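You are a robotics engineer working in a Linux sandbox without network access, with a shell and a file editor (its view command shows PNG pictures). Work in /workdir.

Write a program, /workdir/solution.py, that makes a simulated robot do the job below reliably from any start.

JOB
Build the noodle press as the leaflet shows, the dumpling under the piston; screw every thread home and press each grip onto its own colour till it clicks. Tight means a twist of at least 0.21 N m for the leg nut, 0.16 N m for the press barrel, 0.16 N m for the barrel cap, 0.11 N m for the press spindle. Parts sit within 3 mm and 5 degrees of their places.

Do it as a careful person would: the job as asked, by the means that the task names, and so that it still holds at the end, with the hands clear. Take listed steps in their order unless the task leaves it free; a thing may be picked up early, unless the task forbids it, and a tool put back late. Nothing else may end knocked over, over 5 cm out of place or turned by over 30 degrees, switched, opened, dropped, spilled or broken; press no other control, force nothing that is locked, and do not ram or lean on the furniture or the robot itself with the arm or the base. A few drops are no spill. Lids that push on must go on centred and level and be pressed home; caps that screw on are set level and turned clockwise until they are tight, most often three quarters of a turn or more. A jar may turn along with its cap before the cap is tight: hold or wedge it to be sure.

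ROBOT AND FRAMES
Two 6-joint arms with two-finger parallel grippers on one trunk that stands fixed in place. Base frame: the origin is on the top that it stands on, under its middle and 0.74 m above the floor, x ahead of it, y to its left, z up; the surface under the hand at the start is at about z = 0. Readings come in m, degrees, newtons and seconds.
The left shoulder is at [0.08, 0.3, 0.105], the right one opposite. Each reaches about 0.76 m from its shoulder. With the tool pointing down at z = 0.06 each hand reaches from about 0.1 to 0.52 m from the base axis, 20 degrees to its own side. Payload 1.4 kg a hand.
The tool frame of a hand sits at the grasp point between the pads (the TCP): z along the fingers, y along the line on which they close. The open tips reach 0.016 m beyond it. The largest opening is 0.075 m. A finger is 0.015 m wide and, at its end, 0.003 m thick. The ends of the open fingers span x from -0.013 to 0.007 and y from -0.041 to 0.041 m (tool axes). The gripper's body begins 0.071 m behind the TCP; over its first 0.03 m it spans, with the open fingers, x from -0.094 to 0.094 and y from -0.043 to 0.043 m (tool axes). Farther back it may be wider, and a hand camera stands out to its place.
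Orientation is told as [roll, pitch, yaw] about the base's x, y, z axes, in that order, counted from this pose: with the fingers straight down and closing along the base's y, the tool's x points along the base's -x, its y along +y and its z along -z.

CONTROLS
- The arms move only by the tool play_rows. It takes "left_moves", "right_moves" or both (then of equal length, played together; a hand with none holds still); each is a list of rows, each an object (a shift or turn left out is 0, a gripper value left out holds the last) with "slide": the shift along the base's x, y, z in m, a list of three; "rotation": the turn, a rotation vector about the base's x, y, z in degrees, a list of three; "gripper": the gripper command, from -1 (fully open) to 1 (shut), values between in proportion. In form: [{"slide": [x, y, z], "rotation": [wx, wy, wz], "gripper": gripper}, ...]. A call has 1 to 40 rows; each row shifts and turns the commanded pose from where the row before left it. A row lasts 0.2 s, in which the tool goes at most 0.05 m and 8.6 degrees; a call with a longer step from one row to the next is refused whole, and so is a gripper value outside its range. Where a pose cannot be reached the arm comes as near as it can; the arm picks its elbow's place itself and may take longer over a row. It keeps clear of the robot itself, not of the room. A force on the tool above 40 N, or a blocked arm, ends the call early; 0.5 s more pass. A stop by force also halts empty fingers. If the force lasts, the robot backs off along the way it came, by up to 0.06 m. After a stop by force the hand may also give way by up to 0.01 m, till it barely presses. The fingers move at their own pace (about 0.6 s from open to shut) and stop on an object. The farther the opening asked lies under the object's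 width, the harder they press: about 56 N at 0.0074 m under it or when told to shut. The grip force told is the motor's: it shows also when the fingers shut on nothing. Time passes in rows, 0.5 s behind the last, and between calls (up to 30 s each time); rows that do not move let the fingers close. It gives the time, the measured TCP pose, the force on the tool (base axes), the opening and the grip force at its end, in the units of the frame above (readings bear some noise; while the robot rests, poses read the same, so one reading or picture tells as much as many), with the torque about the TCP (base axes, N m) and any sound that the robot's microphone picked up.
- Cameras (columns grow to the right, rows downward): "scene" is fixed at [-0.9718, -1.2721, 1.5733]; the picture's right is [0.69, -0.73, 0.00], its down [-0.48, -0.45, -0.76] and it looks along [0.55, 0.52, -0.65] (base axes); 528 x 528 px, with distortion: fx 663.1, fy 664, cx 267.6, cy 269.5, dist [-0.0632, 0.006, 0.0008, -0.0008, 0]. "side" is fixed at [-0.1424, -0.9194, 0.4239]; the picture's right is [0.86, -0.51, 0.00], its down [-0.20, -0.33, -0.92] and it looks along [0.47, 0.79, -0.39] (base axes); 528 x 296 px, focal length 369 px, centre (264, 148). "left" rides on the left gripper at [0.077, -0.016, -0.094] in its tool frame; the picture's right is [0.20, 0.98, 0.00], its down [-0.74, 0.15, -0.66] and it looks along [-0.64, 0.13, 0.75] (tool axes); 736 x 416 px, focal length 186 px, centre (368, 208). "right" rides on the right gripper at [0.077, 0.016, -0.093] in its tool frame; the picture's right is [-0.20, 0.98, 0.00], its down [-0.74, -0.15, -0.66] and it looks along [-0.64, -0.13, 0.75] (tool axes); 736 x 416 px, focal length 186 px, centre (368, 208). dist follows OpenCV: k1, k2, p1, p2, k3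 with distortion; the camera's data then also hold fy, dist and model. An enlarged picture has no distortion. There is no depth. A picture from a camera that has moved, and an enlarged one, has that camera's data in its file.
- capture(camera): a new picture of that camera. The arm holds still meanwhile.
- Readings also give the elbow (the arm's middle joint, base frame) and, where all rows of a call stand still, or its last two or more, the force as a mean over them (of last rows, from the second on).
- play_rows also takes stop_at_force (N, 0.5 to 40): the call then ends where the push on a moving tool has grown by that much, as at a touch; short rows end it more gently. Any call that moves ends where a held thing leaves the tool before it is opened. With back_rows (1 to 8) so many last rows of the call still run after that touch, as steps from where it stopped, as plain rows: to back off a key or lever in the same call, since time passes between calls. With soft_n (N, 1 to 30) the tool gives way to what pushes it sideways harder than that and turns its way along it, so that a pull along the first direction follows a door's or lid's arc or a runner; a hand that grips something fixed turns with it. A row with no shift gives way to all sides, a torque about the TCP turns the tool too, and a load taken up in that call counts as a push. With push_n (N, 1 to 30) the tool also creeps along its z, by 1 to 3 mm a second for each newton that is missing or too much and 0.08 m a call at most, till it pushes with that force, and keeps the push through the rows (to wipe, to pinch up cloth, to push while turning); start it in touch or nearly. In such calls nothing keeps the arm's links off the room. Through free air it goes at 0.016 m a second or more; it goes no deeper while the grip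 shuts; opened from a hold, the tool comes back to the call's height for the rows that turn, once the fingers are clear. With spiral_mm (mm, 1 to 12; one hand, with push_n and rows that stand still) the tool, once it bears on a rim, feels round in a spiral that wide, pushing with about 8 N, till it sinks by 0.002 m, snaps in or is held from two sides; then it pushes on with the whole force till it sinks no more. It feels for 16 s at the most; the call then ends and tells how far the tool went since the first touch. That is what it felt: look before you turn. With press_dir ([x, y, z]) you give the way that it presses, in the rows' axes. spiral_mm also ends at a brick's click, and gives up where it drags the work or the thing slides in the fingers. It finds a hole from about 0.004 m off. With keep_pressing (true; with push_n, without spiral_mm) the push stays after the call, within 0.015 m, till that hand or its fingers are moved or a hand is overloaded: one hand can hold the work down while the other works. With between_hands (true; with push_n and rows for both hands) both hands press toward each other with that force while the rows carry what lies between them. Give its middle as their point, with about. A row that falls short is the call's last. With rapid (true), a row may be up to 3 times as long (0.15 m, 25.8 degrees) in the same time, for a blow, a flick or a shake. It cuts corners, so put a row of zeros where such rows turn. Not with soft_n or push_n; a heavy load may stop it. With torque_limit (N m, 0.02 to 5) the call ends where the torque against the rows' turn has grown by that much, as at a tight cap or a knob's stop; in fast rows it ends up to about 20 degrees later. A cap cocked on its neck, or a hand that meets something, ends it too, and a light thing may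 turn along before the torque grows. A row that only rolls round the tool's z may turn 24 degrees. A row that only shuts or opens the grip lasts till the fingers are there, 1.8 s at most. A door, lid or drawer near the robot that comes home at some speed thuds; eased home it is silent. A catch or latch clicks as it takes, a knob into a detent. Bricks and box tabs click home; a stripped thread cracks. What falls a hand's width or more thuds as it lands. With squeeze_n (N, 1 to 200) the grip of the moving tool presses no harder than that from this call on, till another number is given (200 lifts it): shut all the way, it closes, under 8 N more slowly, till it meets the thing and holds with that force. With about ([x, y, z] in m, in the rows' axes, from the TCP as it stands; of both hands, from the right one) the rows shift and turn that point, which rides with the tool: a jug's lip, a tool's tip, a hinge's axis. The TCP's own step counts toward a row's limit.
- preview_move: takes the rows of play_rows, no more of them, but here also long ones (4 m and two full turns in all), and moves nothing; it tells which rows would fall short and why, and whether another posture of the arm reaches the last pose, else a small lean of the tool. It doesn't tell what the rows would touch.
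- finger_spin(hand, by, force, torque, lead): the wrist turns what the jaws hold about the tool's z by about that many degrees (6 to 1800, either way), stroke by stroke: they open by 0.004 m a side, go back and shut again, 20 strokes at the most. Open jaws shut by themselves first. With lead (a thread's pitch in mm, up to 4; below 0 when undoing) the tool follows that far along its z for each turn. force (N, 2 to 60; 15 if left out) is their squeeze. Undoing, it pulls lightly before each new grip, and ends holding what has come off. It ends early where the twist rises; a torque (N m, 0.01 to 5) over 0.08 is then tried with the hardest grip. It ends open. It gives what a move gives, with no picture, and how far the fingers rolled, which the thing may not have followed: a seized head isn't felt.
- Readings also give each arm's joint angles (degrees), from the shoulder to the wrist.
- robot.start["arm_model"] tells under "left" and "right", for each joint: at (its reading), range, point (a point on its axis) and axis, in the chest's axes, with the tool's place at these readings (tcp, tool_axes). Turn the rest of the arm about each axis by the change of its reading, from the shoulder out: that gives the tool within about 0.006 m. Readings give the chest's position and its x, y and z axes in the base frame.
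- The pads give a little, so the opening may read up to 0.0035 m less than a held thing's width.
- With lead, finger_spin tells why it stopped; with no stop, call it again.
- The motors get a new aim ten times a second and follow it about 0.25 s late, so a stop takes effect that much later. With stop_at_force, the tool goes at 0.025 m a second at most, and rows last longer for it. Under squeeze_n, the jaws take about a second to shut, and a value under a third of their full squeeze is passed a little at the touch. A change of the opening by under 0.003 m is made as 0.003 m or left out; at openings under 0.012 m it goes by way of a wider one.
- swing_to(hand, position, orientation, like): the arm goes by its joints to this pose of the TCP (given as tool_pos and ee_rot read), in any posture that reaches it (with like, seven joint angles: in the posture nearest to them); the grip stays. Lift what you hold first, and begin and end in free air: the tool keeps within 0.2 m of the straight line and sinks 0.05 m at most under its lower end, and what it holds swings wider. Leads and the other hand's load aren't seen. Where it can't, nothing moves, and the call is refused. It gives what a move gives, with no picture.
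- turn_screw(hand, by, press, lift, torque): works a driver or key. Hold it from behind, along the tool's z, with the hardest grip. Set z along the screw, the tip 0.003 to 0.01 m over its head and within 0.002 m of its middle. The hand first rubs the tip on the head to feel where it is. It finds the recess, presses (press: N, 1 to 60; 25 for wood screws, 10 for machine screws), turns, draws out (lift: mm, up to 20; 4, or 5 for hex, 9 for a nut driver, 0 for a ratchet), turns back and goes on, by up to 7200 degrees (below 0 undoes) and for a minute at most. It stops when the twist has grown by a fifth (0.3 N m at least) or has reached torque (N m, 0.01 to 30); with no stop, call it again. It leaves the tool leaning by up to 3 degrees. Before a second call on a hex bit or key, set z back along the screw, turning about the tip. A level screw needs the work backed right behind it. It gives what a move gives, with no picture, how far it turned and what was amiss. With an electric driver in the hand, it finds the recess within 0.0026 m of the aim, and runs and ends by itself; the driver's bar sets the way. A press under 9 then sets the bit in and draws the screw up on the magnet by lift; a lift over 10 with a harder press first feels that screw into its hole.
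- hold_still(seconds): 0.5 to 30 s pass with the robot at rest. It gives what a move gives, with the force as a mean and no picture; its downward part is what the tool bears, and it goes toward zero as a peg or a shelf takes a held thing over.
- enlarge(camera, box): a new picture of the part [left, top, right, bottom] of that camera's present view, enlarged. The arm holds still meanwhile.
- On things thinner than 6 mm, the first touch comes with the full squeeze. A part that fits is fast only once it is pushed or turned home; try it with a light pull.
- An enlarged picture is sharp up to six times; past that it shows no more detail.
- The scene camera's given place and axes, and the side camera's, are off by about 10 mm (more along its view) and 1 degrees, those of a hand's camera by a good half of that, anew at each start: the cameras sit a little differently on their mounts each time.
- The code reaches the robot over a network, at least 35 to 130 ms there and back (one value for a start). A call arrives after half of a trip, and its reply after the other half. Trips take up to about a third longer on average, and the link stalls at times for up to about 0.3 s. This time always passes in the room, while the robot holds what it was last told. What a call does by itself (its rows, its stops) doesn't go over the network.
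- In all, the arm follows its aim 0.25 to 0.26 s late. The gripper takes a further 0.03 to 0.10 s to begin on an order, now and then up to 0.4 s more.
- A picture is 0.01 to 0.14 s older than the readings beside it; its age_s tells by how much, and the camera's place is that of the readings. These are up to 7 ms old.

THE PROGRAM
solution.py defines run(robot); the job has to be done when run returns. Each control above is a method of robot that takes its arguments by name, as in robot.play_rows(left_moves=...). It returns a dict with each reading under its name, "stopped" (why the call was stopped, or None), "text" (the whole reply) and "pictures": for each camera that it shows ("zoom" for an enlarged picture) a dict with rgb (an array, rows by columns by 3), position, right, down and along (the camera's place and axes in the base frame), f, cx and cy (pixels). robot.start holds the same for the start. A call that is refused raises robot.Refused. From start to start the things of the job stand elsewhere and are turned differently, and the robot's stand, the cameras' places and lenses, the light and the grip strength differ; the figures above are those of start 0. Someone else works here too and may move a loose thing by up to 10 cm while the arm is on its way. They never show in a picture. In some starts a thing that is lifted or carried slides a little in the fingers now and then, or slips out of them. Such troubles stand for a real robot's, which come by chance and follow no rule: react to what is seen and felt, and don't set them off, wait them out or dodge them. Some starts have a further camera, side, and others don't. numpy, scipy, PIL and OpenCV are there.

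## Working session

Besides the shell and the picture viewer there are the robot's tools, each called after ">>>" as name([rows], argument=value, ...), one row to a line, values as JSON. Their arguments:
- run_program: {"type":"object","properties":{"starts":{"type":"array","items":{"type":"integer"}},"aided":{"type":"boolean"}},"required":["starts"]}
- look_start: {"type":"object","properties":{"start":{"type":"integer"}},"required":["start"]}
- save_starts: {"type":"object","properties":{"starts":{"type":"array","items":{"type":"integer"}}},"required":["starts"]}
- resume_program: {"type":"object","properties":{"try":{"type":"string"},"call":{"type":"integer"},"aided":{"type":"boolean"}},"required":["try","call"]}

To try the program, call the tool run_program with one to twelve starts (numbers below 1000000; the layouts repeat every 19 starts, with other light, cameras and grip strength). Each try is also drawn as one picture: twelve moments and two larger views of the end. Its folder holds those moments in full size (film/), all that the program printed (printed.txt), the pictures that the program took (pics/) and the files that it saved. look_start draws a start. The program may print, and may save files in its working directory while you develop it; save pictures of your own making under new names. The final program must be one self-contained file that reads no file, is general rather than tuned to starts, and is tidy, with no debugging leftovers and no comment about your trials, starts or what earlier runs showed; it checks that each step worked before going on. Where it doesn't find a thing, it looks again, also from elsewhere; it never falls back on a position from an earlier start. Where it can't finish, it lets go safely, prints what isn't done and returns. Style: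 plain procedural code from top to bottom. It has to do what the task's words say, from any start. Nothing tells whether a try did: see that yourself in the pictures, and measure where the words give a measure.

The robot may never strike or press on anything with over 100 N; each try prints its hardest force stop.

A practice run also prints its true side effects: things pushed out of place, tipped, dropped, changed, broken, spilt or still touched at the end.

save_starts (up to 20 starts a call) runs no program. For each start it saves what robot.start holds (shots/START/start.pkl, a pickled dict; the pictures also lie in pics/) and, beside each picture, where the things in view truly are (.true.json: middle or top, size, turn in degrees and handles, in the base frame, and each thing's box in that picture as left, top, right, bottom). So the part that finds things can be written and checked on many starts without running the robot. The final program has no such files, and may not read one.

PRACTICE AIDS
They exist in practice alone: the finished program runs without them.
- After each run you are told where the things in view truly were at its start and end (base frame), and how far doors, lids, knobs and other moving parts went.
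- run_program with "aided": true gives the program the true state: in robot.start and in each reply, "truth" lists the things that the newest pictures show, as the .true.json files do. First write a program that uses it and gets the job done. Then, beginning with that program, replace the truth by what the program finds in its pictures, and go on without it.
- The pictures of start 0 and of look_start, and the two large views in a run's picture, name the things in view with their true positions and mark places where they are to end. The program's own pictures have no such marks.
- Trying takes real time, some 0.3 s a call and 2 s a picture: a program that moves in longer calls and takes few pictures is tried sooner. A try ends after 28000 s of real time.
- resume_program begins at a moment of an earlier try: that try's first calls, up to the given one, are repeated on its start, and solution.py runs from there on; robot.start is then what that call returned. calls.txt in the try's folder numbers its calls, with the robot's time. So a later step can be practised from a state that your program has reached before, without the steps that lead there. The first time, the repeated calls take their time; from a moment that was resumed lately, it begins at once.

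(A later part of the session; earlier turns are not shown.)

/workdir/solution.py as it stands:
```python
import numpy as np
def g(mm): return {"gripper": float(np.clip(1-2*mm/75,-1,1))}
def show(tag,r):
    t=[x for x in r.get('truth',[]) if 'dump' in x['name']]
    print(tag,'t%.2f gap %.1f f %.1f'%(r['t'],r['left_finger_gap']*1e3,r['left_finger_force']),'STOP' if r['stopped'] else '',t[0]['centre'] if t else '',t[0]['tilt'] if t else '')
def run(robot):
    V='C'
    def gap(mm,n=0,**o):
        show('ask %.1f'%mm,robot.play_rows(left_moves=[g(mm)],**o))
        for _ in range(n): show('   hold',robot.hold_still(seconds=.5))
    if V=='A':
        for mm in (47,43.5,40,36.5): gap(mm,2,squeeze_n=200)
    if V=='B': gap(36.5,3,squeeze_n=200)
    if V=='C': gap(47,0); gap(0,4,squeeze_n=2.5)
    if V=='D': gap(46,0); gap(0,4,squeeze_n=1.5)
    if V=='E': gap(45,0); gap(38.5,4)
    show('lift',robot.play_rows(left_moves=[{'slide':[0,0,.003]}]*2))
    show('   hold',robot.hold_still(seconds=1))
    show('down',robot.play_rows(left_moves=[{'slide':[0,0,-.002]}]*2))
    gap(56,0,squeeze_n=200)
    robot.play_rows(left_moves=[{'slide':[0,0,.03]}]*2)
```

View /workdir/pics/a.png

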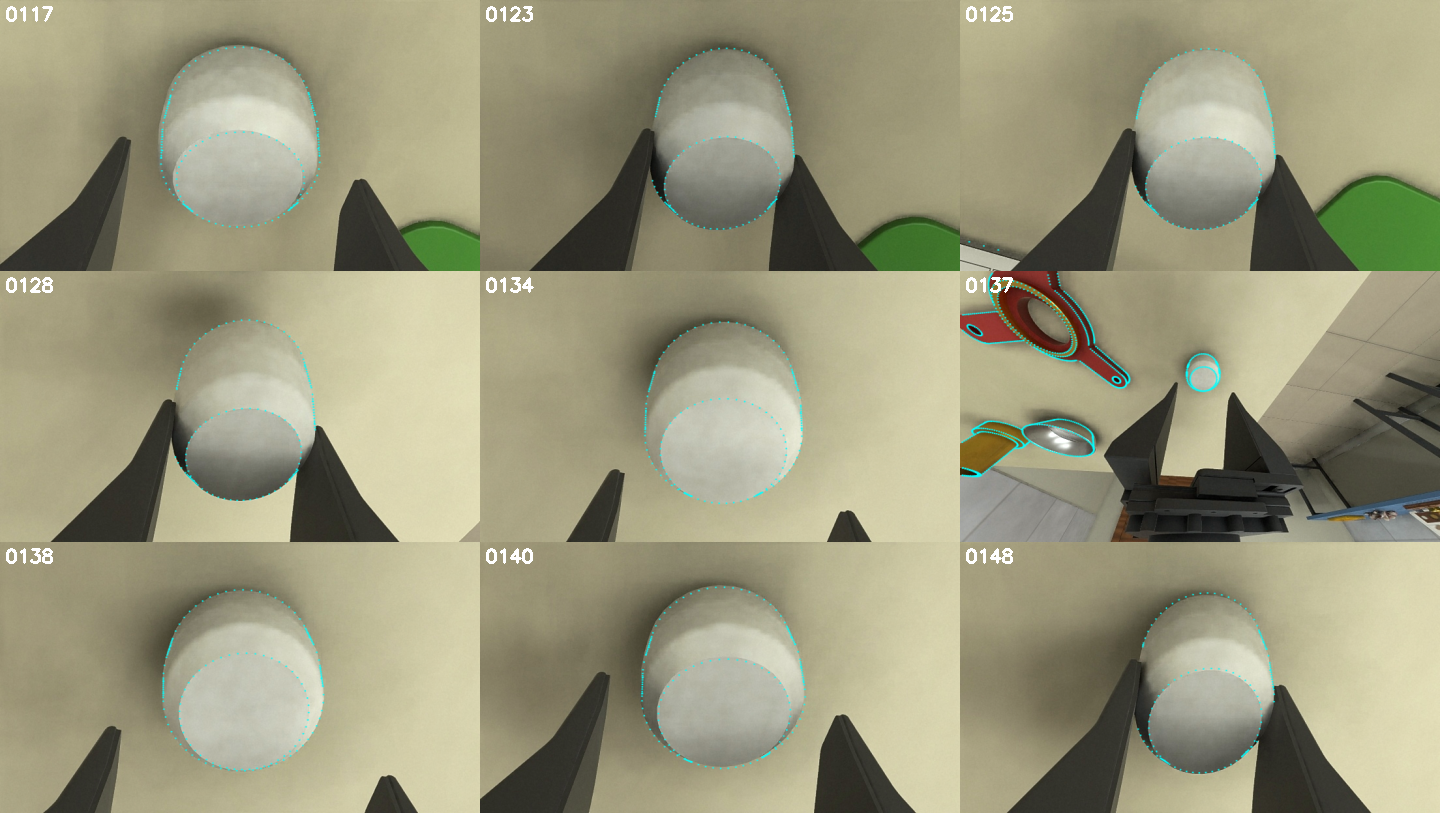

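```bash
cd /workdir && for r in 052 053; do echo == $r; grep -v "^==\|^   \[" runs/${r}*/printed.txt | cut -c1-260 | head -14; done; sed -n 1,40p runs/052*/solution.py | grep -n "set_gap\|V\['log" | cut -c1-200; grep -c OK /tmp/mc1.txt; grep FAIL /tmp/mc1.txt | cut -c1-200
```

```text
== 052
h06 (4) tilt 1>0>0 dyaw 0 shift 0 0  38.5/1.8 38.5/1.7
h06 (4) tilt 2>0>0 dyaw 0 shift -1 1  38.3/2.4 38.4/2.0
h06 (5) tilt 1>0>0 dyaw -1 shift -3 0  38.8/1.7 38.2/2.5
h20 (19) tilt 1>0>0 dyaw 0 shift 0 0  36.5/3.8 36.5/3.9
h20 (19) tilt 1>0>0 dyaw 1 shift -6 0  36.8/2.9 36.8/4.0
h20 (20) tilt 1>0>0 dyaw 0 shift -3 0  38.4/2.6 38.4/2.2
h20 (20) tilt 1>0>0 dyaw 0 shift -4 -1  36.8/3.6 36.8/3.5
h30 (28) tilt 1>0>0 dyaw 0 shift 1 1  38.4/1.8 38.4/1.6
h30 (30) tilt 1>0>0 dyaw 0 shift -1 1  37.2/2.5 37.2/3.2
h30 (30) tilt 1>0>0 dyaw 0 shift -2 2  38.5/1.0 38.2/2.4
h40 (39) tilt 1>0>0 dyaw -1 shift 1 0  38.2/2.5 38.2/2.0
h40 (39) tilt 1>0>0 dyaw 0 shift -1 0  37.1/3.2 37.1/4.1
h40 (40) tilt 1>0>0 dyaw 0 shift -1 0  38.2/3.0 38.2/2.1
h40 (40) tilt 1>0>0 dyaw 0 shift -2 1  37.4/3.1 37.4/2.9
== 053
h45 (42) tilt 2>180>180 dyaw -79 shift -83 45  38.3/1.5 38.3/1.7
h50 (0) tilt 180>180>180 dyaw 0 shift 0 0  35.4/4.3 38.2/0.0
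h50 (50) tilt 180>180>180 dyaw 0 shift 0 0  37.7/0.4 37.8/0.4
h50 (52) tilt 180>180>180 dyaw 0 shift 0 0  39.0/0.8 38.2/0.9
h55 (54) tilt 180>180>180 dyaw 0 shift 0 0  38.2/0.4 38.2/0.5
h55 (55) tilt 180>180>180 dyaw 0 shift 4 1  38.2/0.8 38.2/0.7
h55 (55) tilt 1>0>0 dyaw -1 shift 1 1  38.3/1.8 38.3/1.6
h55 (56) tilt 180>180>180 dyaw 1 shift 0 1  38.0/0.0 38.2/0.7
h60 (61) tilt 0>0>0 dyaw 0 shift -6 1  36.6/2.9 36.6/3.9
h60 (61) tilt 180>180>180 dyaw 0 shift 0 0  39.0/0.0 38.2/0.9
h60 (63) tilt 178>87>87 dyaw -15 shift -8 -35  37.9/0.9 37.9/0.7
8:    set_gap(side,.038,squeeze_n=200)
9:    V['log']=[gf(side)]
28:            inspect(side,name); settle(side,tool_for(name,frame),.002); order('hold_still',seconds=.5); V['log'].append(gf(side))
31:            set_gap(side,.055,squeeze_n=200); c=T()
34:            out.append('h%02d (%d) tilt %d>%d>%d dyaw %d shift %d %d  %s'%(h,1000*a['centre'][2]-18,a['tilt'],c['tilt'],b['tilt'],b['yaw']-a['yaw'],round(d@ex*1000),round(d@ey*1000),' '.join(V['log
293
42 FAIL L13 dumpling r123 z21 lean 86 [0.38 0.34] 11s ['l c1.9/1.2 t44', 'down 99', 'l c2.4/1.6 t37', 'down 180', 'l c1.2/1.1 t23', 'hover']
90 FAIL L2 dumpling r395 z21 lean 94 [0.42 0.28] 1s ['l c2.7/1.9 t49', 'down 180', 'l c1.7/1.2 t23', 'hover']
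117 FAIL L5 nut 1 r7 z24 lean 0 [ 0.31 -0.16] 27s ['no grasp was found', 'no grasp was found']
202 FAIL L1 dumpling r79 z36 lean 87 [0.38 0.19] 11s ['l c2.3/1.3 t34', 'down 81', 'l c2.8/1.4 t52', 'down 180', 'l c1.9/1.3 t23', 'hover']
234 FAIL L11 dumpling r64 z129 lean 87 [ 0.41 -0.22] 1s ['r c2.4/0.9 t62', 'down 180', 'r c1.6/1.2 t23', 'hover']
```

```bash
cd /workdir && cat > dev/exp_soft2.py <<'E'
import numpy as np
def g(mm): return {"gripper": float(np.clip(1-2*mm/75,-1,1))}
def gf(r): return '%.1f/%.1f%s'%(r['left_finger_gap']*1e3,r['left_finger_force'],'S' if r['stopped'] else '')
def z(r): return [x for x in r['truth'] if 'dump' in x['name']][0]['centre'][2]*1e3
def run(robot):
    S,START=SQUEEZE
    for k in range(10):
        out=[gf(robot.play_rows(left_moves=[g(START)],squeeze_n=S))]
        out.append(gf(robot.play_rows(left_moves=[g(0)],squeeze_n=S)))
        out.append(gf(robot.hold_still(seconds=.5)))
        r=robot.play_rows(left_moves=[{'slide':[0,0,.004]}]*3); out.append(gf(r)+' z%.0f'%z(r))
        r=robot.play_rows(left_moves=[{'slide':[0,0,-.004]}]*3); out.append(gf(r)+' z%.0f'%z(r))
        out.append(gf(robot.play_rows(left_moves=[g(46.5)])))
        print(' '.join(out))
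    robot.play_rows(left_moves=[g(56)]+[{'slide':[0,0,.03]}]*2)
E
sed "s/SQUEEZE/2,47/" dev/exp_soft2.py > solution.py
```

```text
(no output)
```

>>> resume_program(try="078_start10", call=143, aided=true)

```text
start 10: the program ran to its end; ended at 211 s after 61 calls; force stops 0; side effects: none; picture: runs/082_start10/film.png
truly, at the start (base frame, m): press base middle [0.337, 0.294, 0.018], turned -94.0 degrees; noodle dish middle [0.32, 0.724, 0.014], turned -78.0 degrees; press leg middle [0.444, 0.122, 0.054], turned -92.0 degrees; press leg middle [0.442, 0.072, 0.054], turned -92.0 degrees; press leg middle [0.44, 0.022, 0.054], turned -92.0 degrees; press top plate middle [0.264, 0.514, 0.009], turned -75.0 degrees; noodle die middle [0.235, 0.09, 0.008], turned 77.0 degrees; rice dumpling middle [0.425, 0.45, 0.018], turned 50.0 degrees; press piston middle [0.308, -0.237, 0.015], turned -94.0 degrees; leg nut middle [0.471, -0.103, 0.007], turned -20.0 degrees; leg nut middle [0.336, -0.137, 0.007], turned 100.0 degrees; press barrel middle [0.452, 0.749, 0.039], turned 156.0 degrees; barrel cap middle [0.299, -0.06, 0.014], turned 97.0 degrees; press spindle middle [0.438, -0.038, 0.046], turned -2.0 degrees; red spindle grip middle [0.552, -0.008, 0.011], turned 152.0 degrees; green spindle grip middle [0.124, 0.006, 0.011], turned 46.0 degrees
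truly, at the end (base frame, m): press base middle [0.337, 0.294, 0.018], turned -94.0 degrees; noodle dish middle [0.32, 0.724, 0.014], turned -78.0 degrees; press leg middle [0.444, 0.122, 0.054], turned -92.0 degrees; press leg middle [0.442, 0.072, 0.054], turned -92.0 degrees; press leg middle [0.44, 0.022, 0.054], turned -92.0 degrees; press top plate middle [0.264, 0.514, 0.009], turned -75.0 degrees; noodle die middle [0.235, 0.09, 0.008], turned 77.0 degrees; rice dumpling middle [0.072, 0.536, 0.018], turned 133.0 degrees; press piston middle [0.308, -0.237, 0.015], turned -94.0 degrees; leg nut middle [0.471, -0.103, 0.007], turned -20.0 degrees; leg nut middle [0.336, -0.137, 0.007], turned 100.0 degrees; leg nut middle [0.221, -0.131, 0.007], turned 137.0 degrees; press barrel middle [0.452, 0.749, 0.039], turned 156.0 degrees; barrel cap middle [0.299, -0.06, 0.014], turned 97.0 degrees; press spindle middle [0.438, -0.038, 0.046], turned -2.0 degrees; red spindle grip middle [0.552, -0.008, 0.011], turned 152.0 degrees
46.1/0.1 37.6/6.5 36.8/2.9 36.8/3.0 z28 36.8/3.3 z21 46.7/0.0
46.7/0.0 36.2/6.7 35.5/3.9 35.5/3.6 z27 35.5/4.4 z19 46.6/0.0
46.6/0.1 35.8/4.5 35.7/3.9 35.7/4.5 z28 35.7/4.6 z18 46.7/0.1
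46.7/0.0 35.8/5.1 35.5/4.0 35.5/4.4 z29 35.5/4.6 z21 46.6/0.0
46.6/0.0 36.2/5.8 35.8/4.5 35.8/4.0 z28 35.8/4.0 z20 46.7/0.0
46.7/0.1 35.8/5.5 35.7/4.3 35.7/4.2 z28 35.7/4.4 z20 46.7/0.0
46.7/0.1 35.4/13.9 31.7/14.8 32.2/5.4 z27 32.3/6.0 z19 46.2/0.1
46.2/0.2 36.5/1.3 36.5/1.4 36.5/1.6 z28 36.5/1.4 z19 46.6/0.0
46.6/0.1 36.8/0.9 33.0/5.2 33.0/4.8 z28 33.0/4.5 z19 46.1/0.0
46.1/0.1 36.3/1.6 36.3/1.2 36.3/1.3 z28 36.3/1.4 z20 46.2/0.1
```

```bash
cd /workdir && cat > solution.py <<'E'
def run(robot):
    r=robot.start; print(r['t'],r.get('left_finger_gap'),r.get('left_finger_force'),[x['centre'] for x in r['truth'] if 'dump' in x['name']])
    for k in range(2):
        r=robot.hold_still(seconds=.5); print(r['t'],r.get('left_finger_gap'),r.get('left_finger_force'))
    robot.play_rows(left_moves=[{'gripper':-.6}]+[{'slide':[0,0,.02]}]*2)
E
```

```text
(no output)
```

>>> resume_program(try="078_start10", call=147, aided=true)

```text
start 10: the program ran to its end; ended at 150 s after 3 calls; force stops 0; side effects: np dough broken; picture: runs/083_start10/film.png
truly, at the start (base frame, m): press base middle [0.337, 0.294, 0.018], turned -94.0 degrees; noodle dish middle [0.32, 0.724, 0.014], turned -78.0 degrees; press leg middle [0.444, 0.122, 0.054], turned -92.0 degrees; press leg middle [0.442, 0.072, 0.054], turned -92.0 degrees; press leg middle [0.44, 0.022, 0.054], turned -92.0 degrees; press top plate middle [0.264, 0.514, 0.009], turned -75.0 degrees; noodle die middle [0.235, 0.09, 0.008], turned 77.0 degrees; rice dumpling middle [0.425, 0.45, 0.018], turned 50.0 degrees; press piston middle [0.308, -0.237, 0.015], turned -94.0 degrees; leg nut middle [0.471, -0.103, 0.007], turned -20.0 degrees; leg nut middle [0.336, -0.137, 0.007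], turned 100.0 degrees; press barrel middle [0.452, 0.749, 0.039], turned 156.0 degrees; barrel cap middle [0.299, -0.06, 0.014], turned 97.0 degrees; press spindle middle [0.438, -0.038, 0.046], turned -2.0 degrees; red spindle grip middle [0.552, -0.008, 0.011], turned 152.0 degrees; green spindle grip middle [0.124, 0.006, 0.011], turned 46.0 degrees
truly, at the end (base frame, m): press base middle [0.337, 0.294, 0.018], turned -94.0 degrees; noodle dish middle [0.32, 0.724, 0.014], turned -78.0 degrees; press leg middle [0.444, 0.122, 0.054], turned -92.0 degrees; press leg middle [0.442, 0.072, 0.054], turned -92.0 degrees; press leg middle [0.44, 0.022, 0.054], turned -92.0 degrees; press top plate middle [0.264, 0.514, 0.009], turned -75.0 degrees; noodle die middle [0.235, 0.09, 0.008], turned 77.0 degrees; rice dumpling middle [0.071, 0.53, 0.018], turned 126.0 degrees; press piston middle [0.308, -0.237, 0.015], turned -94.0 degrees; leg nut middle [0.471, -0.103, 0.007], turned -20.0 degrees; leg nut middle [0.336, -0.137, 0.007], turned 100.0 degrees; leg nut middle [0.221, -0.131, 0.007], turned 137.0 degrees; press barrel middle [0.452, 0.749, 0.039], turned 156.0 degrees; barrel cap middle [0.299, -0.06, 0.014], turned 97.0 degrees; press spindle middle [0.438, -0.038, 0.046], turned -2.0 degrees; red spindle grip middle [0.552, -0.008, 0.011], turned 152.0 degrees
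146.5 0.0344 5.4 [[0.071, 0.53, 0.018]]
147.5 0.031 20.4
148.6 0.0366 0.5
```

```bash
cd /workdir && cat > dev/exp_soft3.py <<'E'
import numpy as np
def g(mm): return {"gripper": float(np.clip(1-2*mm/75,-1,1))}
def gf(r): return '%.1f/%.1f%s'%(r['left_finger_gap']*1e3,r['left_finger_force'],'S' if r.get('stopped') else '')
def run(robot):
    r=robot.capture(camera='left'); print([k for k in r if 'gap' in k])
    for S,START,TO in METHODS:
        print(S,START,TO)
        for k in range(6):
            robot.play_rows(left_moves=[g(START)])
            out=[gf(robot.play_rows(left_moves=[g(TO)],squeeze_n=S))]
            out.append(gf(robot.hold_still(seconds=.5)))
            r=robot.play_rows(left_moves=[{'slide':[0,0,0]}]); out.append(gf(r))
            out.append(gf(robot.hold_still(seconds=.5)))
            print('  ',' '.join(out),[x['centre'] for x in r['truth'] if 'dump' in x['name']][0])
    robot.play_rows(left_moves=[g(56)]+[{'slide':[0,0,.03]}]*2)
E
sed "s/METHODS/((200,56,38),(200,47,38),(2,56,37),(2,47,37))/" dev/exp_soft3.py > solution.py
```

```text
(no output)
```

>>> resume_program(try="078_start10", call=143, aided=true)

```text
start 10: the program ran to its end; ended at 265 s after 122 calls; force stops 0; side effects: np dough broken; picture: runs/084_start10/film.png
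truly, at the start (base frame, m): press base middle [0.337, 0.294, 0.018], turned -94.0 degrees; noodle dish middle [0.32, 0.724, 0.014], turned -78.0 degrees; press leg middle [0.444, 0.122, 0.054], turned -92.0 degrees; press leg middle [0.442, 0.072, 0.054], turned -92.0 degrees; press leg middle [0.44, 0.022, 0.054], turned -92.0 degrees; press top plate middle [0.264, 0.514, 0.009], turned -75.0 degrees; noodle die middle [0.235, 0.09, 0.008], turned 77.0 degrees; rice dumpling middle [0.425, 0.45, 0.018], turned 50.0 degrees; press piston middle [0.308, -0.237, 0.015], turned -94.0 degrees; leg nut middle [0.471, -0.103, 0.007], turned -20.0 degrees; leg nut middle [0.336, -0.137, 0.007], turned 100.0 degrees; press barrel middle [0.452, 0.749, 0.039], turned 156.0 degrees; barrel cap middle [0.299, -0.06, 0.014], turned 97.0 degrees; press spindle middle [0.438, -0.038, 0.046], turned -2.0 degrees; red spindle grip middle [0.552, -0.008, 0.011], turned 152.0 degrees; green spindle grip middle [0.124, 0.006, 0.011], turned 46.0 degrees
truly, at the end (base frame, m): press base middle [0.337, 0.294, 0.018], turned -94.0 degrees; noodle dish middle [0.32, 0.724, 0.014], turned -78.0 degrees; press leg middle [0.444, 0.122, 0.054], turned -92.0 degrees; press leg middle [0.442, 0.072, 0.054], turned -92.0 degrees; press leg middle [0.44, 0.022, 0.054], turned -92.0 degrees; press top plate middle [0.264, 0.514, 0.009], turned -75.0 degrees; noodle die middle [0.235, 0.09, 0.008], turned 77.0 degrees; rice dumpling middle [0.071, 0.529, 0.018], turned 126.0 degrees; press piston middle [0.308, -0.237, 0.015], turned -94.0 degrees; leg nut middle [0.471, -0.103, 0.007], turned -20.0 degrees; leg nut middle [0.336, -0.137, 0.007], turned 100.0 degrees; leg nut middle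 [0.221, -0.131, 0.007], turned 137.0 degrees; press barrel middle [0.452, 0.749, 0.039], turned 156.0 degrees; barrel cap middle [0.299, -0.06, 0.014], turned 97.0 degrees; press spindle middle [0.438, -0.038, 0.046], turned -2.0 degrees; red spindle grip middle [0.552, -0.008, 0.011], turned 152.0 degrees
[]
200 56 38
   37.6/2.1S 37.6/2.6 37.6/2.7 37.6/2.2 [0.071, 0.529, 0.018]
   38.1/1.9S 38.1/1.7 38.1/2.3 38.1/2.0 [0.071, 0.529, 0.018]
   37.0/2.6S 37.0/2.8 37.0/2.7 37.0/3.3 [0.071, 0.529, 0.018]
   37.1/3.0S 37.1/2.8 37.1/2.7 37.1/2.9 [0.071, 0.529, 0.018]
   37.1/2.8S 37.1/3.1 37.1/3.1 37.1/3.0 [0.071, 0.529, 0.018]
   37.0/3.1S 37.0/3.6 37.0/2.6 37.0/2.5 [0.071, 0.529, 0.018]
200 47 38
   37.0/2.5S 37.0/3.1 37.0/3.3 37.0/2.9 [0.071, 0.529, 0.018]
   37.4/2.1S 37.4/2.6 37.4/2.4 37.4/1.9 [0.071, 0.529, 0.018]
   37.4/2.4S 37.4/2.9 37.4/2.7 37.4/2.5 [0.071, 0.529, 0.018]
   36.8/2.7S 36.8/2.8 36.8/2.9 36.8/2.5 [0.071, 0.529, 0.018]
   38.2/1.9 38.2/1.7 38.2/2.4S 38.2/1.2 [0.071, 0.529, 0.018]
   37.8/0.0S 38.1/1.0 38.1/0.9 38.1/1.2 [0.071, 0.529, 0.018]
2 56 37
   37.3/1.6 37.1/1.5 37.1/1.4 37.1/1.3 [0.071, 0.529, 0.018]
   37.6/1.1 37.4/1.0 37.4/1.5 37.4/0.5 [0.071, 0.529, 0.018]
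   37.8/1.7 37.4/0.0 37.4/1.2S 36.6/0.5 [0.071, 0.529, 0.018]
   37.0/0.8S 37.0/1.1 37.0/0.9 37.0/0.9 [0.071, 0.529, 0.018]
   37.1/1.2 37.0/1.4 37.0/1.1S 37.0/1.0 [0.071, 0.529, 0.018]
   35.7/2.8 35.5/1.5 35.5/2.0 35.5/1.8 [0.071, 0.529, 0.018]
2 47 37
   36.8/0.5S 36.8/0.6 36.8/0.7 36.8/0.4 [0.071, 0.529, 0.018]
   37.0/0.9 37.0/1.1 37.0/0.3S 37.0/1.1 [0.071, 0.529, 0.018]
   35.8/2.2 35.7/1.7 35.7/1.5 35.7/1.7 [0.071, 0.529, 0.018]
   37.0/1.8 36.8/1.1 36.8/0.6S 36.8/1.2 [0.071, 0.529, 0.018]
   37.0/0.3 37.0/0.6 37.0/1.2S 37.0/0.7 [0.071, 0.529, 0.018]
   37.1/1.1 37.1/0.8 37.1/1.3S 37.1/1.1 [0.071, 0.529, 0.018]
```

```bash
cd /workdir && cat > dev/exp_soft3.py <<'E'
import numpy as np
def g(mm): return {"gripper": float(np.clip(1-2*mm/75,-1,1))}
def gf(r): return '%.1f/%.1f%s'%(r['left_finger_gap']*1e3,r['left_finger_force'],'S' if r.get('stopped') else '')
def run(robot):
    for S,START,TO,N in METHODS:
        print(S,START,TO); rows=[]
        for k in range(N):
            robot.play_rows(left_moves=[g(START)])
            out=[gf(robot.play_rows(left_moves=[g(TO)],squeeze_n=S))]
            r=robot.play_rows(left_moves=[{'slide':[0,0,0]}]); out.append(gf(r))
            out.append(gf(robot.hold_still(seconds=.5)))
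            rows.append(' '.join(out))
        for k in range(0,N,3): print(' | '.join(rows[k:k+3]))
    robot.play_rows(left_moves=[g(56)]+[{'slide':[0,0,.03]}]*2)
E
sed "s/METHODS/((1,56,0,15),(1,46,0,15))/" dev/exp_soft3.py > solution.py
```

```text
(no output)
```

>>> resume_program(try="078_start10", call=143, aided=true)

```text
start 10: the program ran to its end; ended at 276 s after 121 calls; force stops 0; side effects: none; picture: runs/085_start10/film.png
truly, at the start (base frame, m): press base middle [0.337, 0.294, 0.018], turned -94.0 degrees; noodle dish middle [0.32, 0.724, 0.014], turned -78.0 degrees; press leg middle [0.444, 0.122, 0.054], turned -92.0 degrees; press leg middle [0.442, 0.072, 0.054], turned -92.0 degrees; press leg middle [0.44, 0.022, 0.054], turned -92.0 degrees; press top plate middle [0.264, 0.514, 0.009], turned -75.0 degrees; noodle die middle [0.235, 0.09, 0.008], turned 77.0 degrees; rice dumpling middle [0.425, 0.45, 0.018], turned 50.0 degrees; press piston middle [0.308, -0.237, 0.015], turned -94.0 degrees; leg nut middle [0.471, -0.103, 0.007], turned -20.0 degrees; leg nut middle [0.336, -0.137, 0.007], turned 100.0 degrees; press barrel middle [0.452, 0.749, 0.039], turned 156.0 degrees; barrel cap middle [0.299, -0.06, 0.014], turned 97.0 degrees; press spindle middle [0.438, -0.038, 0.046], turned -2.0 degrees; red spindle grip middle [0.552, -0.008, 0.011], turned 152.0 degrees; green spindle grip middle [0.124, 0.006, 0.011], turned 46.0 degrees
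truly, at the end (base frame, m): press base middle [0.337, 0.294, 0.018], turned -94.0 degrees; noodle dish middle [0.32, 0.724, 0.014], turned -78.0 degrees; press leg middle [0.444, 0.122, 0.054], turned -92.0 degrees; press leg middle [0.442, 0.072, 0.054], turned -92.0 degrees; press leg middle [0.44, 0.022, 0.054], turned -92.0 degrees; press top plate middle [0.264, 0.514, 0.009], turned -75.0 degrees; noodle die middle [0.235, 0.09, 0.008], turned 77.0 degrees; rice dumpling middle [0.072, 0.53, 0.018], turned 126.0 degrees; press piston middle [0.308, -0.237, 0.015], turned -94.0 degrees; leg nut middle [0.471, -0.103, 0.007], turned -20.0 degrees; leg nut middle [0.336, -0.137, 0.007], turned 100.0 degrees; leg nut middle [0.221, -0.131, 0.007], turned 137.0 degrees; press barrel middle [0.452, 0.749, 0.039], turned 156.0 degrees; barrel cap middle [0.299, -0.06, 0.014], turned 97.0 degrees; press spindle middle [0.438, -0.038, 0.046], turned -2.0 degrees; red spindle grip middle [0.552, -0.008, 0.011], turned 152.0 degrees
1 56 0
40.2/0.3 40.2/0.3 40.2/0.3 | 40.3/0.2 40.3/0.3 40.3/1.1 | 40.3/0.7 40.3/0.6 40.3/0.1
40.5/0.3 34.4/9.0 33.9/5.8 | 38.2/9.8 35.5/3.8 35.5/4.2 | 39.7/0.8 39.7/0.5 39.7/0.3
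39.8/0.4 39.8/0.6 39.8/0.7 | 40.0/0.7 33.8/10.6 31.0/11.1 | 37.1/1.3 37.1/1.4 37.1/1.1
37.0/11.9 36.5/1.9 36.5/1.2 | 38.6/0.5 31.2/15.3 32.2/19.8 | 37.0/1.6 37.0/0.8 37.0/1.4
37.3/0.8 37.1/0.7 37.1/1.0 | 37.4/1.5 37.4/0.7 37.4/0.0 | 34.4/4.4 34.1/3.3 34.1/3.7
1 46 0
36.5/1.3 36.5/1.7 36.5/1.4 | 36.2/7.3 35.0/2.7 35.0/2.2 | 37.3/0.7 37.3/1.0 37.3/0.8
37.4/1.2 37.4/0.9 37.4/1.2 | 36.8/1.8 36.8/1.4 36.8/1.7 | 36.2/5.2 35.4/1.9 35.4/2.6
36.6/1.4 36.6/1.7 36.6/1.4 | 37.0/1.3 37.0/0.9 37.0/1.6 | 36.5/2.8 36.3/1.8 36.3/2.0
36.6/1.8 36.6/2.2 36.6/1.6 | 37.0/1.0 37.0/1.3 37.0/1.2 | 36.6/2.6 36.5/1.2 36.5/1.1
36.6/1.5 36.6/1.4 36.6/1.7 | 37.0/1.2 37.0/1.3 37.0/1.5 | 36.5/2.1 36.3/1.6 36.3/1.5
```

```bash
cd /workdir && cat > dev/exp_soft3.py <<'E'
import numpy as np
def g(mm): return {"gripper": float(np.clip(1-2*mm/75,-1,1))}
def gf(r): return '%.1f/%.1f%s'%(r['left_finger_gap']*1e3,r['left_finger_force'],'S' if r.get('stopped') else '')
def run(robot):
    z0=robot.start['left_tool_pos'][2]
    for S,START,TO,N in METHODS:
        print(S,START,TO); rows=[]
        for k in range(N):
            r=robot.play_rows(left_moves=[g(START)]); dz=r['left_tool_pos'][2]-z0
            out=['z%.1f'%(dz*1e3),gf(robot.play_rows(left_moves=[g(TO)],squeeze_n=S))]
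            r=robot.play_rows(left_moves=[{'slide':[0,0,0]}]); out.append(gf(r))
            out.append(gf(robot.hold_still(seconds=.5)))
            rows.append(' '.join(out))
        for k in range(0,N,3): print(' | '.join(rows[k:k+3]))
    robot.play_rows(left_moves=[g(56)]+[{'slide':[0,0,.03]}]*2)
E
sed "s/METHODS/((4,47,0,15),(4,56,0,15))/" dev/exp_soft3.py > solution.py
```

```text
(no output)
```

>>> resume_program(try="078_start10", call=143, aided=true)

```text
start 10: the program ran to its end; ended at 273 s after 121 calls; force stops 0; side effects: none; picture: runs/086_start10/film.png
truly, at the start (base frame, m): press base middle [0.337, 0.294, 0.018], turned -94.0 degrees; noodle dish middle [0.32, 0.724, 0.014], turned -78.0 degrees; press leg middle [0.444, 0.122, 0.054], turned -92.0 degrees; press leg middle [0.442, 0.072, 0.054], turned -92.0 degrees; press leg middle [0.44, 0.022, 0.054], turned -92.0 degrees; press top plate middle [0.264, 0.514, 0.009], turned -75.0 degrees; noodle die middle [0.235, 0.09, 0.008], turned 77.0 degrees; rice dumpling middle [0.425, 0.45, 0.018], turned 50.0 degrees; press piston middle [0.308, -0.237, 0.015], turned -94.0 degrees; leg nut middle [0.471, -0.103, 0.007], turned -20.0 degrees; leg nut middle [0.336, -0.137, 0.007], turned 100.0 degrees; press barrel middle [0.452, 0.749, 0.039], turned 156.0 degrees; barrel cap middle [0.299, -0.06, 0.014], turned 97.0 degrees; press spindle middle [0.438, -0.038, 0.046], turned -2.0 degrees; red spindle grip middle [0.552, -0.008, 0.011], turned 152.0 degrees; green spindle grip middle [0.124, 0.006, 0.011], turned 46.0 degrees
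truly, at the end (base frame, m): press base middle [0.337, 0.294, 0.018], turned -94.0 degrees; noodle dish middle [0.32, 0.724, 0.014], turned -78.0 degrees; press leg middle [0.444, 0.122, 0.054], turned -92.0 degrees; press leg middle [0.442, 0.072, 0.054], turned -92.0 degrees; press leg middle [0.44, 0.022, 0.054], turned -92.0 degrees; press top plate middle [0.264, 0.514, 0.009], turned -75.0 degrees; noodle die middle [0.235, 0.09, 0.008], turned 77.0 degrees; rice dumpling middle [0.071, 0.528, 0.018], turned 126.0 degrees; press piston middle [0.308, -0.237, 0.015], turned -94.0 degrees; leg nut middle [0.471, -0.103, 0.007], turned -20.0 degrees; leg nut middle [0.336, -0.137, 0.007], turned 100.0 degrees; leg nut middle [0.221, -0.131, 0.007], turned 137.0 degrees; press barrel middle [0.452, 0.749, 0.039], turned 156.0 degrees; barrel cap middle [0.299, -0.06, 0.014], turned 97.0 degrees; press spindle middle [0.438, -0.038, 0.046], turned -2.0 degrees; red spindle grip middle [0.552, -0.008, 0.011], turned 152.0 degrees
4 47 0
z0.2 37.1/3.8 36.8/2.8 36.8/2.9 | z-0.7 37.0/10.7 35.5/4.2 35.5/4.0 | z-0.9 37.3/8.7 35.2/4.6 35.2/5.1
z-0.9 37.3/11.8 35.5/3.9 35.5/4.7 | z-0.9 37.8/10.7 35.4/4.9 35.4/4.8 | z-0.9 37.8/8.7 35.5/4.5 35.7/4.7
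z-0.9 37.0/11.9 35.4/4.9 35.4/4.4 | z-0.9 38.2/10.6 35.8/4.1 35.8/4.2 | z-0.9 37.3/8.5 35.4/4.8 35.4/4.9
z-0.9 38.4/2.1 35.2/5.4 35.2/5.1 | z-0.8 38.1/1.9 35.0/5.1 35.0/4.7 | z-0.8 37.4/10.7 35.5/4.3 35.5/3.9
z-0.8 37.1/5.6 36.5/3.2 36.5/2.8 | z-0.8 37.3/9.0 35.2/4.8 35.2/4.8 | z-0.8 38.2/2.4 35.0/4.1 35.0/5.1
4 56 0
z-0.8 37.4/5.2 37.0/3.2 37.0/2.8 | z-0.8 37.1/4.6 36.8/3.0 36.8/3.2 | z-0.9 37.4/6.6 36.6/2.8 36.6/3.4
z-0.9 37.1/5.0 36.6/3.3 36.6/3.3 | z-0.7 37.0/4.6 36.5/2.8 36.5/3.9 | z-0.8 37.1/6.8 36.5/3.6 36.5/3.8
z-0.9 38.4/2.0 35.2/4.8 35.2/5.3 | z-0.7 38.1/2.5 35.0/5.4 35.0/5.2 | z-0.8 37.4/5.3 37.0/3.1 37.0/3.3
z-0.8 37.1/5.2 36.8/3.1 36.8/3.3 | z-0.9 37.0/4.8 36.6/3.8 36.6/3.8 | z-0.7 38.6/2.6 35.4/5.1 35.4/5.0
z-0.8 38.2/2.4 35.0/4.7 35.2/5.6 | z-0.8 38.1/2.4 35.0/4.8 35.0/5.0 | z-0.9 37.6/5.3 37.0/3.0 37.0/2.9
```

```bash
cd /workdir && sed "s/METHODS/((3.2,56,0,30),(3.2,51,0,15))/" dev/exp_soft3.py > solution.py
```

```text
(no output)
```

>>> resume_program(try="078_start10", call=143, aided=true)

```text
start 10: the program ran to its end; ended at 360 s after 181 calls; force stops 0; side effects: np dough broken; picture: runs/087_start10/film.png
truly, at the start (base frame, m): press base middle [0.337, 0.294, 0.018], turned -94.0 degrees; noodle dish middle [0.32, 0.724, 0.014], turned -78.0 degrees; press leg middle [0.444, 0.122, 0.054], turned -92.0 degrees; press leg middle [0.442, 0.072, 0.054], turned -92.0 degrees; press leg middle [0.44, 0.022, 0.054], turned -92.0 degrees; press top plate middle [0.264, 0.514, 0.009], turned -75.0 degrees; noodle die middle [0.235, 0.09, 0.008], turned 77.0 degrees; rice dumpling middle [0.425, 0.45, 0.018], turned 50.0 degrees; press piston middle [0.308, -0.237, 0.015], turned -94.0 degrees; leg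 nut middle [0.471, -0.103, 0.007], turned -20.0 degrees; leg nut middle [0.336, -0.137, 0.007], turned 100.0 degrees; press barrel middle [0.452, 0.749, 0.039], turned 156.0 degrees; barrel cap middle [0.299, -0.06, 0.014], turned 97.0 degrees; press spindle middle [0.438, -0.038, 0.046], turned -2.0 degrees; red spindle grip middle [0.552, -0.008, 0.011], turned 152.0 degrees; green spindle grip middle [0.124, 0.006, 0.011], turned 46.0 degrees
truly, at the end (base frame, m): press base middle [0.337, 0.294, 0.018], turned -94.0 degrees; noodle dish middle [0.32, 0.724, 0.014], turned -78.0 degrees; press leg middle [0.444, 0.122, 0.054], turned -92.0 degrees; press leg middle [0.442, 0.072, 0.054], turned -92.0 degrees; press leg middle [0.44, 0.022, 0.054], turned -92.0 degrees; press top plate middle [0.264, 0.514, 0.009], turned -75.0 degrees; noodle die middle [0.235, 0.09, 0.008], turned 77.0 degrees; rice dumpling middle [0.071, 0.529, 0.018], turned 126.0 degrees; press piston middle [0.308, -0.237, 0.015], turned -94.0 degrees; leg nut middle [0.471, -0.103, 0.007], turned -20.0 degrees; leg nut middle [0.336, -0.137, 0.007], turned 100.0 degrees; leg nut middle [0.221, -0.131, 0.007], turned 137.0 degrees; press barrel middle [0.452, 0.749, 0.039], turned 156.0 degrees; barrel cap middle [0.299, -0.06, 0.014], turned 97.0 degrees; press spindle middle [0.438, -0.038, 0.046], turned -2.0 degrees; red spindle grip middle [0.552, -0.008, 0.011], turned 152.0 degrees
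3.2 56 0
z0.0 37.1/3.8 36.8/2.8 36.8/2.8 | z-0.5 36.0/11.8 34.7/6.0 34.7/6.1 | z-0.7 37.6/7.3 36.6/3.0 36.6/3.7
z-1.0 38.2/11.3 36.5/3.4 36.5/3.8 | z-1.1 37.8/4.9 37.1/3.1 37.1/3.0 | z-1.0 37.6/8.2 35.7/4.2 35.7/4.0
z-0.9 37.6/7.7 36.5/3.3 36.5/3.1 | z-1.0 37.4/7.3 36.5/4.1 36.5/3.6 | z-1.1 38.1/6.3 37.1/3.0 37.1/2.7
z-1.1 37.0/2.5 37.0/2.8 37.0/3.3 | z-1.1 36.5/8.0 35.5/4.2 35.5/4.8 | z-1.1 38.1/10.8 36.5/3.7 36.5/4.0
z-1.1 37.8/4.6 37.1/2.4 37.1/2.8 | z-1.1 37.4/10.6 35.7/4.6 35.7/4.5 | z-1.1 35.0/6.0 34.9/5.2 34.9/5.5
z-1.2 37.1/5.0 36.8/3.0 36.8/3.0 | z-1.0 37.4/6.4 36.6/3.3 36.6/3.9 | z-1.1 38.1/9.3 36.6/3.7 36.6/3.4
z-1.2 37.4/8.0 36.5/3.5 36.5/3.6 | z-1.2 38.1/6.4 37.1/2.7 37.1/2.5 | z-1.2 36.8/9.2 35.5/4.1 35.7/4.4
z-1.0 37.4/6.7 36.5/3.5 36.5/3.3 | z-1.1 35.0/8.7 34.4/6.2 34.4/6.0 | z-1.2 37.4/4.6 37.1/3.2 37.1/2.7
z-1.2 37.8/6.3 37.0/3.2 37.0/3.3 | z-1.2 34.7/6.6 30.7/12.2 31.0/7.4 | z-1.0 34.4/4.8 33.9/3.4 33.9/3.0
z-1.1 33.9/4.3 33.8/3.0 33.8/3.3 | z-1.2 34.2/6.1 33.6/3.4 33.6/3.3 | z-1.0 33.9/5.3 33.4/3.2 33.4/3.7
3.2 51 0
z-1.1 32.2/6.8 30.9/6.4 31.0/6.7 | z-1.2 31.8/7.2 31.7/5.2 31.7/5.8 | z-1.2 31.8/6.9 31.7/5.3 31.7/5.5
z-1.0 31.7/7.3 31.0/6.1 31.0/6.7 | z-1.1 31.8/7.1 31.5/5.8 31.5/6.1 | z-1.2 34.2/11.3 32.6/4.5 32.6/3.6
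z-1.0 31.5/15.8 30.2/7.8 30.6/5.9 | z-1.0 31.4/7.1 30.1/6.4 30.2/6.5 | z-1.1 33.6/10.8 32.2/3.7 32.2/3.5
z-1.2 34.2/3.5 33.9/2.0 33.9/1.4 | z-1.0 32.8/7.4 31.8/4.2 31.8/4.0 | z-1.2 33.4/10.0 32.0/4.3 32.0/3.7
z-1.0 33.1/8.8 32.0/4.6 32.0/3.7 | z-1.1 33.0/7.6 32.0/3.8 32.0/3.8 | z-1.2 33.4/10.7 32.0/4.0 32.0/3.9
```

```bash
cd /workdir && cat > dev/exp_soft4.py <<'E'
import numpy as np
def g(mm): return {"gripper": float(np.clip(1-2*mm/75,-1,1))}
def v(r): return [r['left_finger_gap']*1e3,r['left_finger_force'],bool(r['stopped'])]
def run(robot):
    for S,START,TO,N in METHODS:
        D=[]
        for k in range(N):
            robot.play_rows(left_moves=[g(START)])
            a=v(robot.play_rows(left_moves=[g(TO)],squeeze_n=S)); b=v(robot.play_rows(left_moves=[{'slide':[0,0,0]}]))
            D.append(a+b)
            if len(D)>3 and max(d[3]+d[4] for d in D[-3:])<38.3: print('DENT at',k,np.round(D[-6:],1).tolist()); break
        D=np.array(D); q=lambda x:np.percentile(x,[0,5,50,95,100]).round(1)
        print((S,START,TO),len(D),'close gap',q(D[:,0]),'F',q(D[:,1]),'stops',D[:,2].sum(),'\n   then gap',q(D[:,3]),'F',q(D[:,4]),'stops',D[:,5].sum())
        if len(D)<N: break
    robot.play_rows(left_moves=[g(56)]+[{'slide':[0,0,.03]}]*2)
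E
sed "s/METHODS/((4,47,37,100),(4,56,36,60),(4,56,0,100))/" dev/exp_soft4.py > solution.py
```

```text
(no output)
```

>>> resume_program(try="078_start10", call=143, aided=true)

```text
start 10: the program ran to its end; ended at 179 s after 37 calls; force stops 0; side effects: np dough broken; picture: runs/088_start10/film.png
truly, at the start (base frame, m): press base middle [0.337, 0.294, 0.018], turned -94.0 degrees; noodle dish middle [0.32, 0.724, 0.014], turned -78.0 degrees; press leg middle [0.444, 0.122, 0.054], turned -92.0 degrees; press leg middle [0.442, 0.072, 0.054], turned -92.0 degrees; press leg middle [0.44, 0.022, 0.054], turned -92.0 degrees; press top plate middle [0.264, 0.514, 0.009], turned -75.0 degrees; noodle die middle [0.235, 0.09, 0.008], turned 77.0 degrees; rice dumpling middle [0.425, 0.45, 0.018], turned 50.0 degrees; press piston middle [0.308, -0.237, 0.015], turned -94.0 degrees; leg nut middle [0.471, -0.103, 0.007], turned -20.0 degrees; leg nut middle [0.336, -0.137, 0.007], turned 100.0 degrees; press barrel middle [0.452, 0.749, 0.039], turned 156.0 degrees; barrel cap middle [0.299, -0.06, 0.014], turned 97.0 degrees; press spindle middle [0.438, -0.038, 0.046], turned -2.0 degrees; red spindle grip middle [0.552, -0.008, 0.011], turned 152.0 degrees; green spindle grip middle [0.124, 0.006, 0.011], turned 46.0 degrees
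truly, at the end (base frame, m): press base middle [0.337, 0.294, 0.018], turned -94.0 degrees; noodle dish middle [0.32, 0.724, 0.014], turned -78.0 degrees; press leg middle [0.444, 0.122, 0.054], turned -92.0 degrees; press leg middle [0.442, 0.072, 0.054], turned -92.0 degrees; press leg middle [0.44, 0.022, 0.054], turned -92.0 degrees; press top plate middle [0.264, 0.514, 0.009], turned -75.0 degrees; noodle die middle [0.235, 0.09, 0.008], turned 77.0 degrees; rice dumpling middle [0.071, 0.529, 0.018], turned 126.0 degrees; press piston middle [0.308, -0.237, 0.015], turned -94.0 degrees; leg nut middle [0.471, -0.103, 0.007], turned -20.0 degrees; leg nut middle [0.336, -0.137, 0.007], turned 100.0 degrees; leg nut middle [0.221, -0.131, 0.007], turned 137.0 degrees; press barrel middle [0.452, 0.749, 0.039], turned 156.0 degrees; barrel cap middle [0.299, -0.06, 0.014], turned 97.0 degrees; press spindle middle [0.438, -0.038, 0.046], turned -2.0 degrees; red spindle grip middle [0.552, -0.008, 0.011], turned 152.0 degrees
DENT at 11 [[35.2, 2.6, 1.0, 38.2, 0.0, 0.0], [37.3, 1.2, 0.0, 37.3, 1.0, 0.0], [35.2, 2.6, 1.0, 38.2, 0.1, 0.0], [37.1, 0.8, 0.0, 37.1, 0.5, 1.0], [37.3, 0.8, 0.0, 37.1, 1.0, 0.0], [35.8, 1.7, 0.0, 35.8, 2.3, 0.0]]
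(4, 47, 37) 12 close gap [35.  35.1 37.1 37.5 37.8] F [ 0.8  0.8  1.6  6.6 10.1] stops 3.0 
   then gap [33.6 34.8 37.1 38.2 38.2] F [0.  0.1 0.8 4.1 5.8] stops 4.0
```

```bash
cd /workdir && sed "s/METHODS/((4.5,56,0,120),)/" dev/exp_soft4.py | sed 's/^        if len(D)<N: break/        print(np.histogram(D[:,3],np.arange(30,40.1,.5))[0])/' > solution.py
```

```text
(no output)
```

>>> resume_program(try="078_start10", call=143, aided=true)

```text
start 10: the program ran to its end; ended at 570 s after 361 calls; force stops 0; side effects: none; picture: runs/089_start10/film.png
truly, at the start (base frame, m): press base middle [0.337, 0.294, 0.018], turned -94.0 degrees; noodle dish middle [0.32, 0.724, 0.014], turned -78.0 degrees; press leg middle [0.444, 0.122, 0.054], turned -92.0 degrees; press leg middle [0.442, 0.072, 0.054], turned -92.0 degrees; press leg middle [0.44, 0.022, 0.054], turned -92.0 degrees; press top plate middle [0.264, 0.514, 0.009], turned -75.0 degrees; noodle die middle [0.235, 0.09, 0.008], turned 77.0 degrees; rice dumpling middle [0.425, 0.45, 0.018], turned 50.0 degrees; press piston middle [0.308, -0.237, 0.015], turned -94.0 degrees; leg nut middle [0.471, -0.103, 0.007], turned -20.0 degrees; leg nut middle [0.336, -0.137, 0.007], turned 100.0 degrees; press barrel middle [0.452, 0.749, 0.039], turned 156.0 degrees; barrel cap middle [0.299, -0.06, 0.014], turned 97.0 degrees; press spindle middle [0.438, -0.038, 0.046], turned -2.0 degrees; red spindle grip middle [0.552, -0.008, 0.011], turned 152.0 degrees; green spindle grip middle [0.124, 0.006, 0.011], turned 46.0 degrees
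truly, at the end (base frame, m): press base middle [0.337, 0.294, 0.018], turned -94.0 degrees; noodle dish middle [0.32, 0.724, 0.014], turned -78.0 degrees; press leg middle [0.444, 0.122, 0.054], turned -92.0 degrees; press leg middle [0.442, 0.072, 0.054], turned -92.0 degrees; press leg middle [0.44, 0.022, 0.054], turned -92.0 degrees; press top plate middle [0.264, 0.514, 0.009], turned -75.0 degrees; noodle die middle [0.235, 0.09, 0.008], turned 77.0 degrees; rice dumpling middle [0.072, 0.529, 0.018], turned 126.0 degrees; press piston middle [0.308, -0.237, 0.015], turned -94.0 degrees; leg nut middle [0.471, -0.103, 0.007], turned -20.0 degrees; leg nut middle [0.336, -0.137, 0.007], turned 100.0 degrees; leg nut middle [0.221, -0.131, 0.007], turned 137.0 degrees; press barrel middle [0.452, 0.749, 0.039], turned 156.0 degrees; barrel cap middle [0.299, -0.06, 0.014], turned 97.0 degrees; press spindle middle [0.438, -0.038, 0.046], turned -2.0 degrees; red spindle grip middle [0.552, -0.008, 0.011], turned 152.0 degrees
(4.5, 56, 0) 120 close gap [35.8 36.2 37.1 38.2 38.6] F [ 1.4  2.4  6.  11.2 11.9] stops 0.0 
   then gap [34.9 35.  35.5 36.6 36.8] F [2.9 3.1 4.4 5.5 5.8] stops 0.0
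[ 0  0  0  0  0  0  0  0  0  6 46 25  0 43  0  0  0  0  0  0]
```

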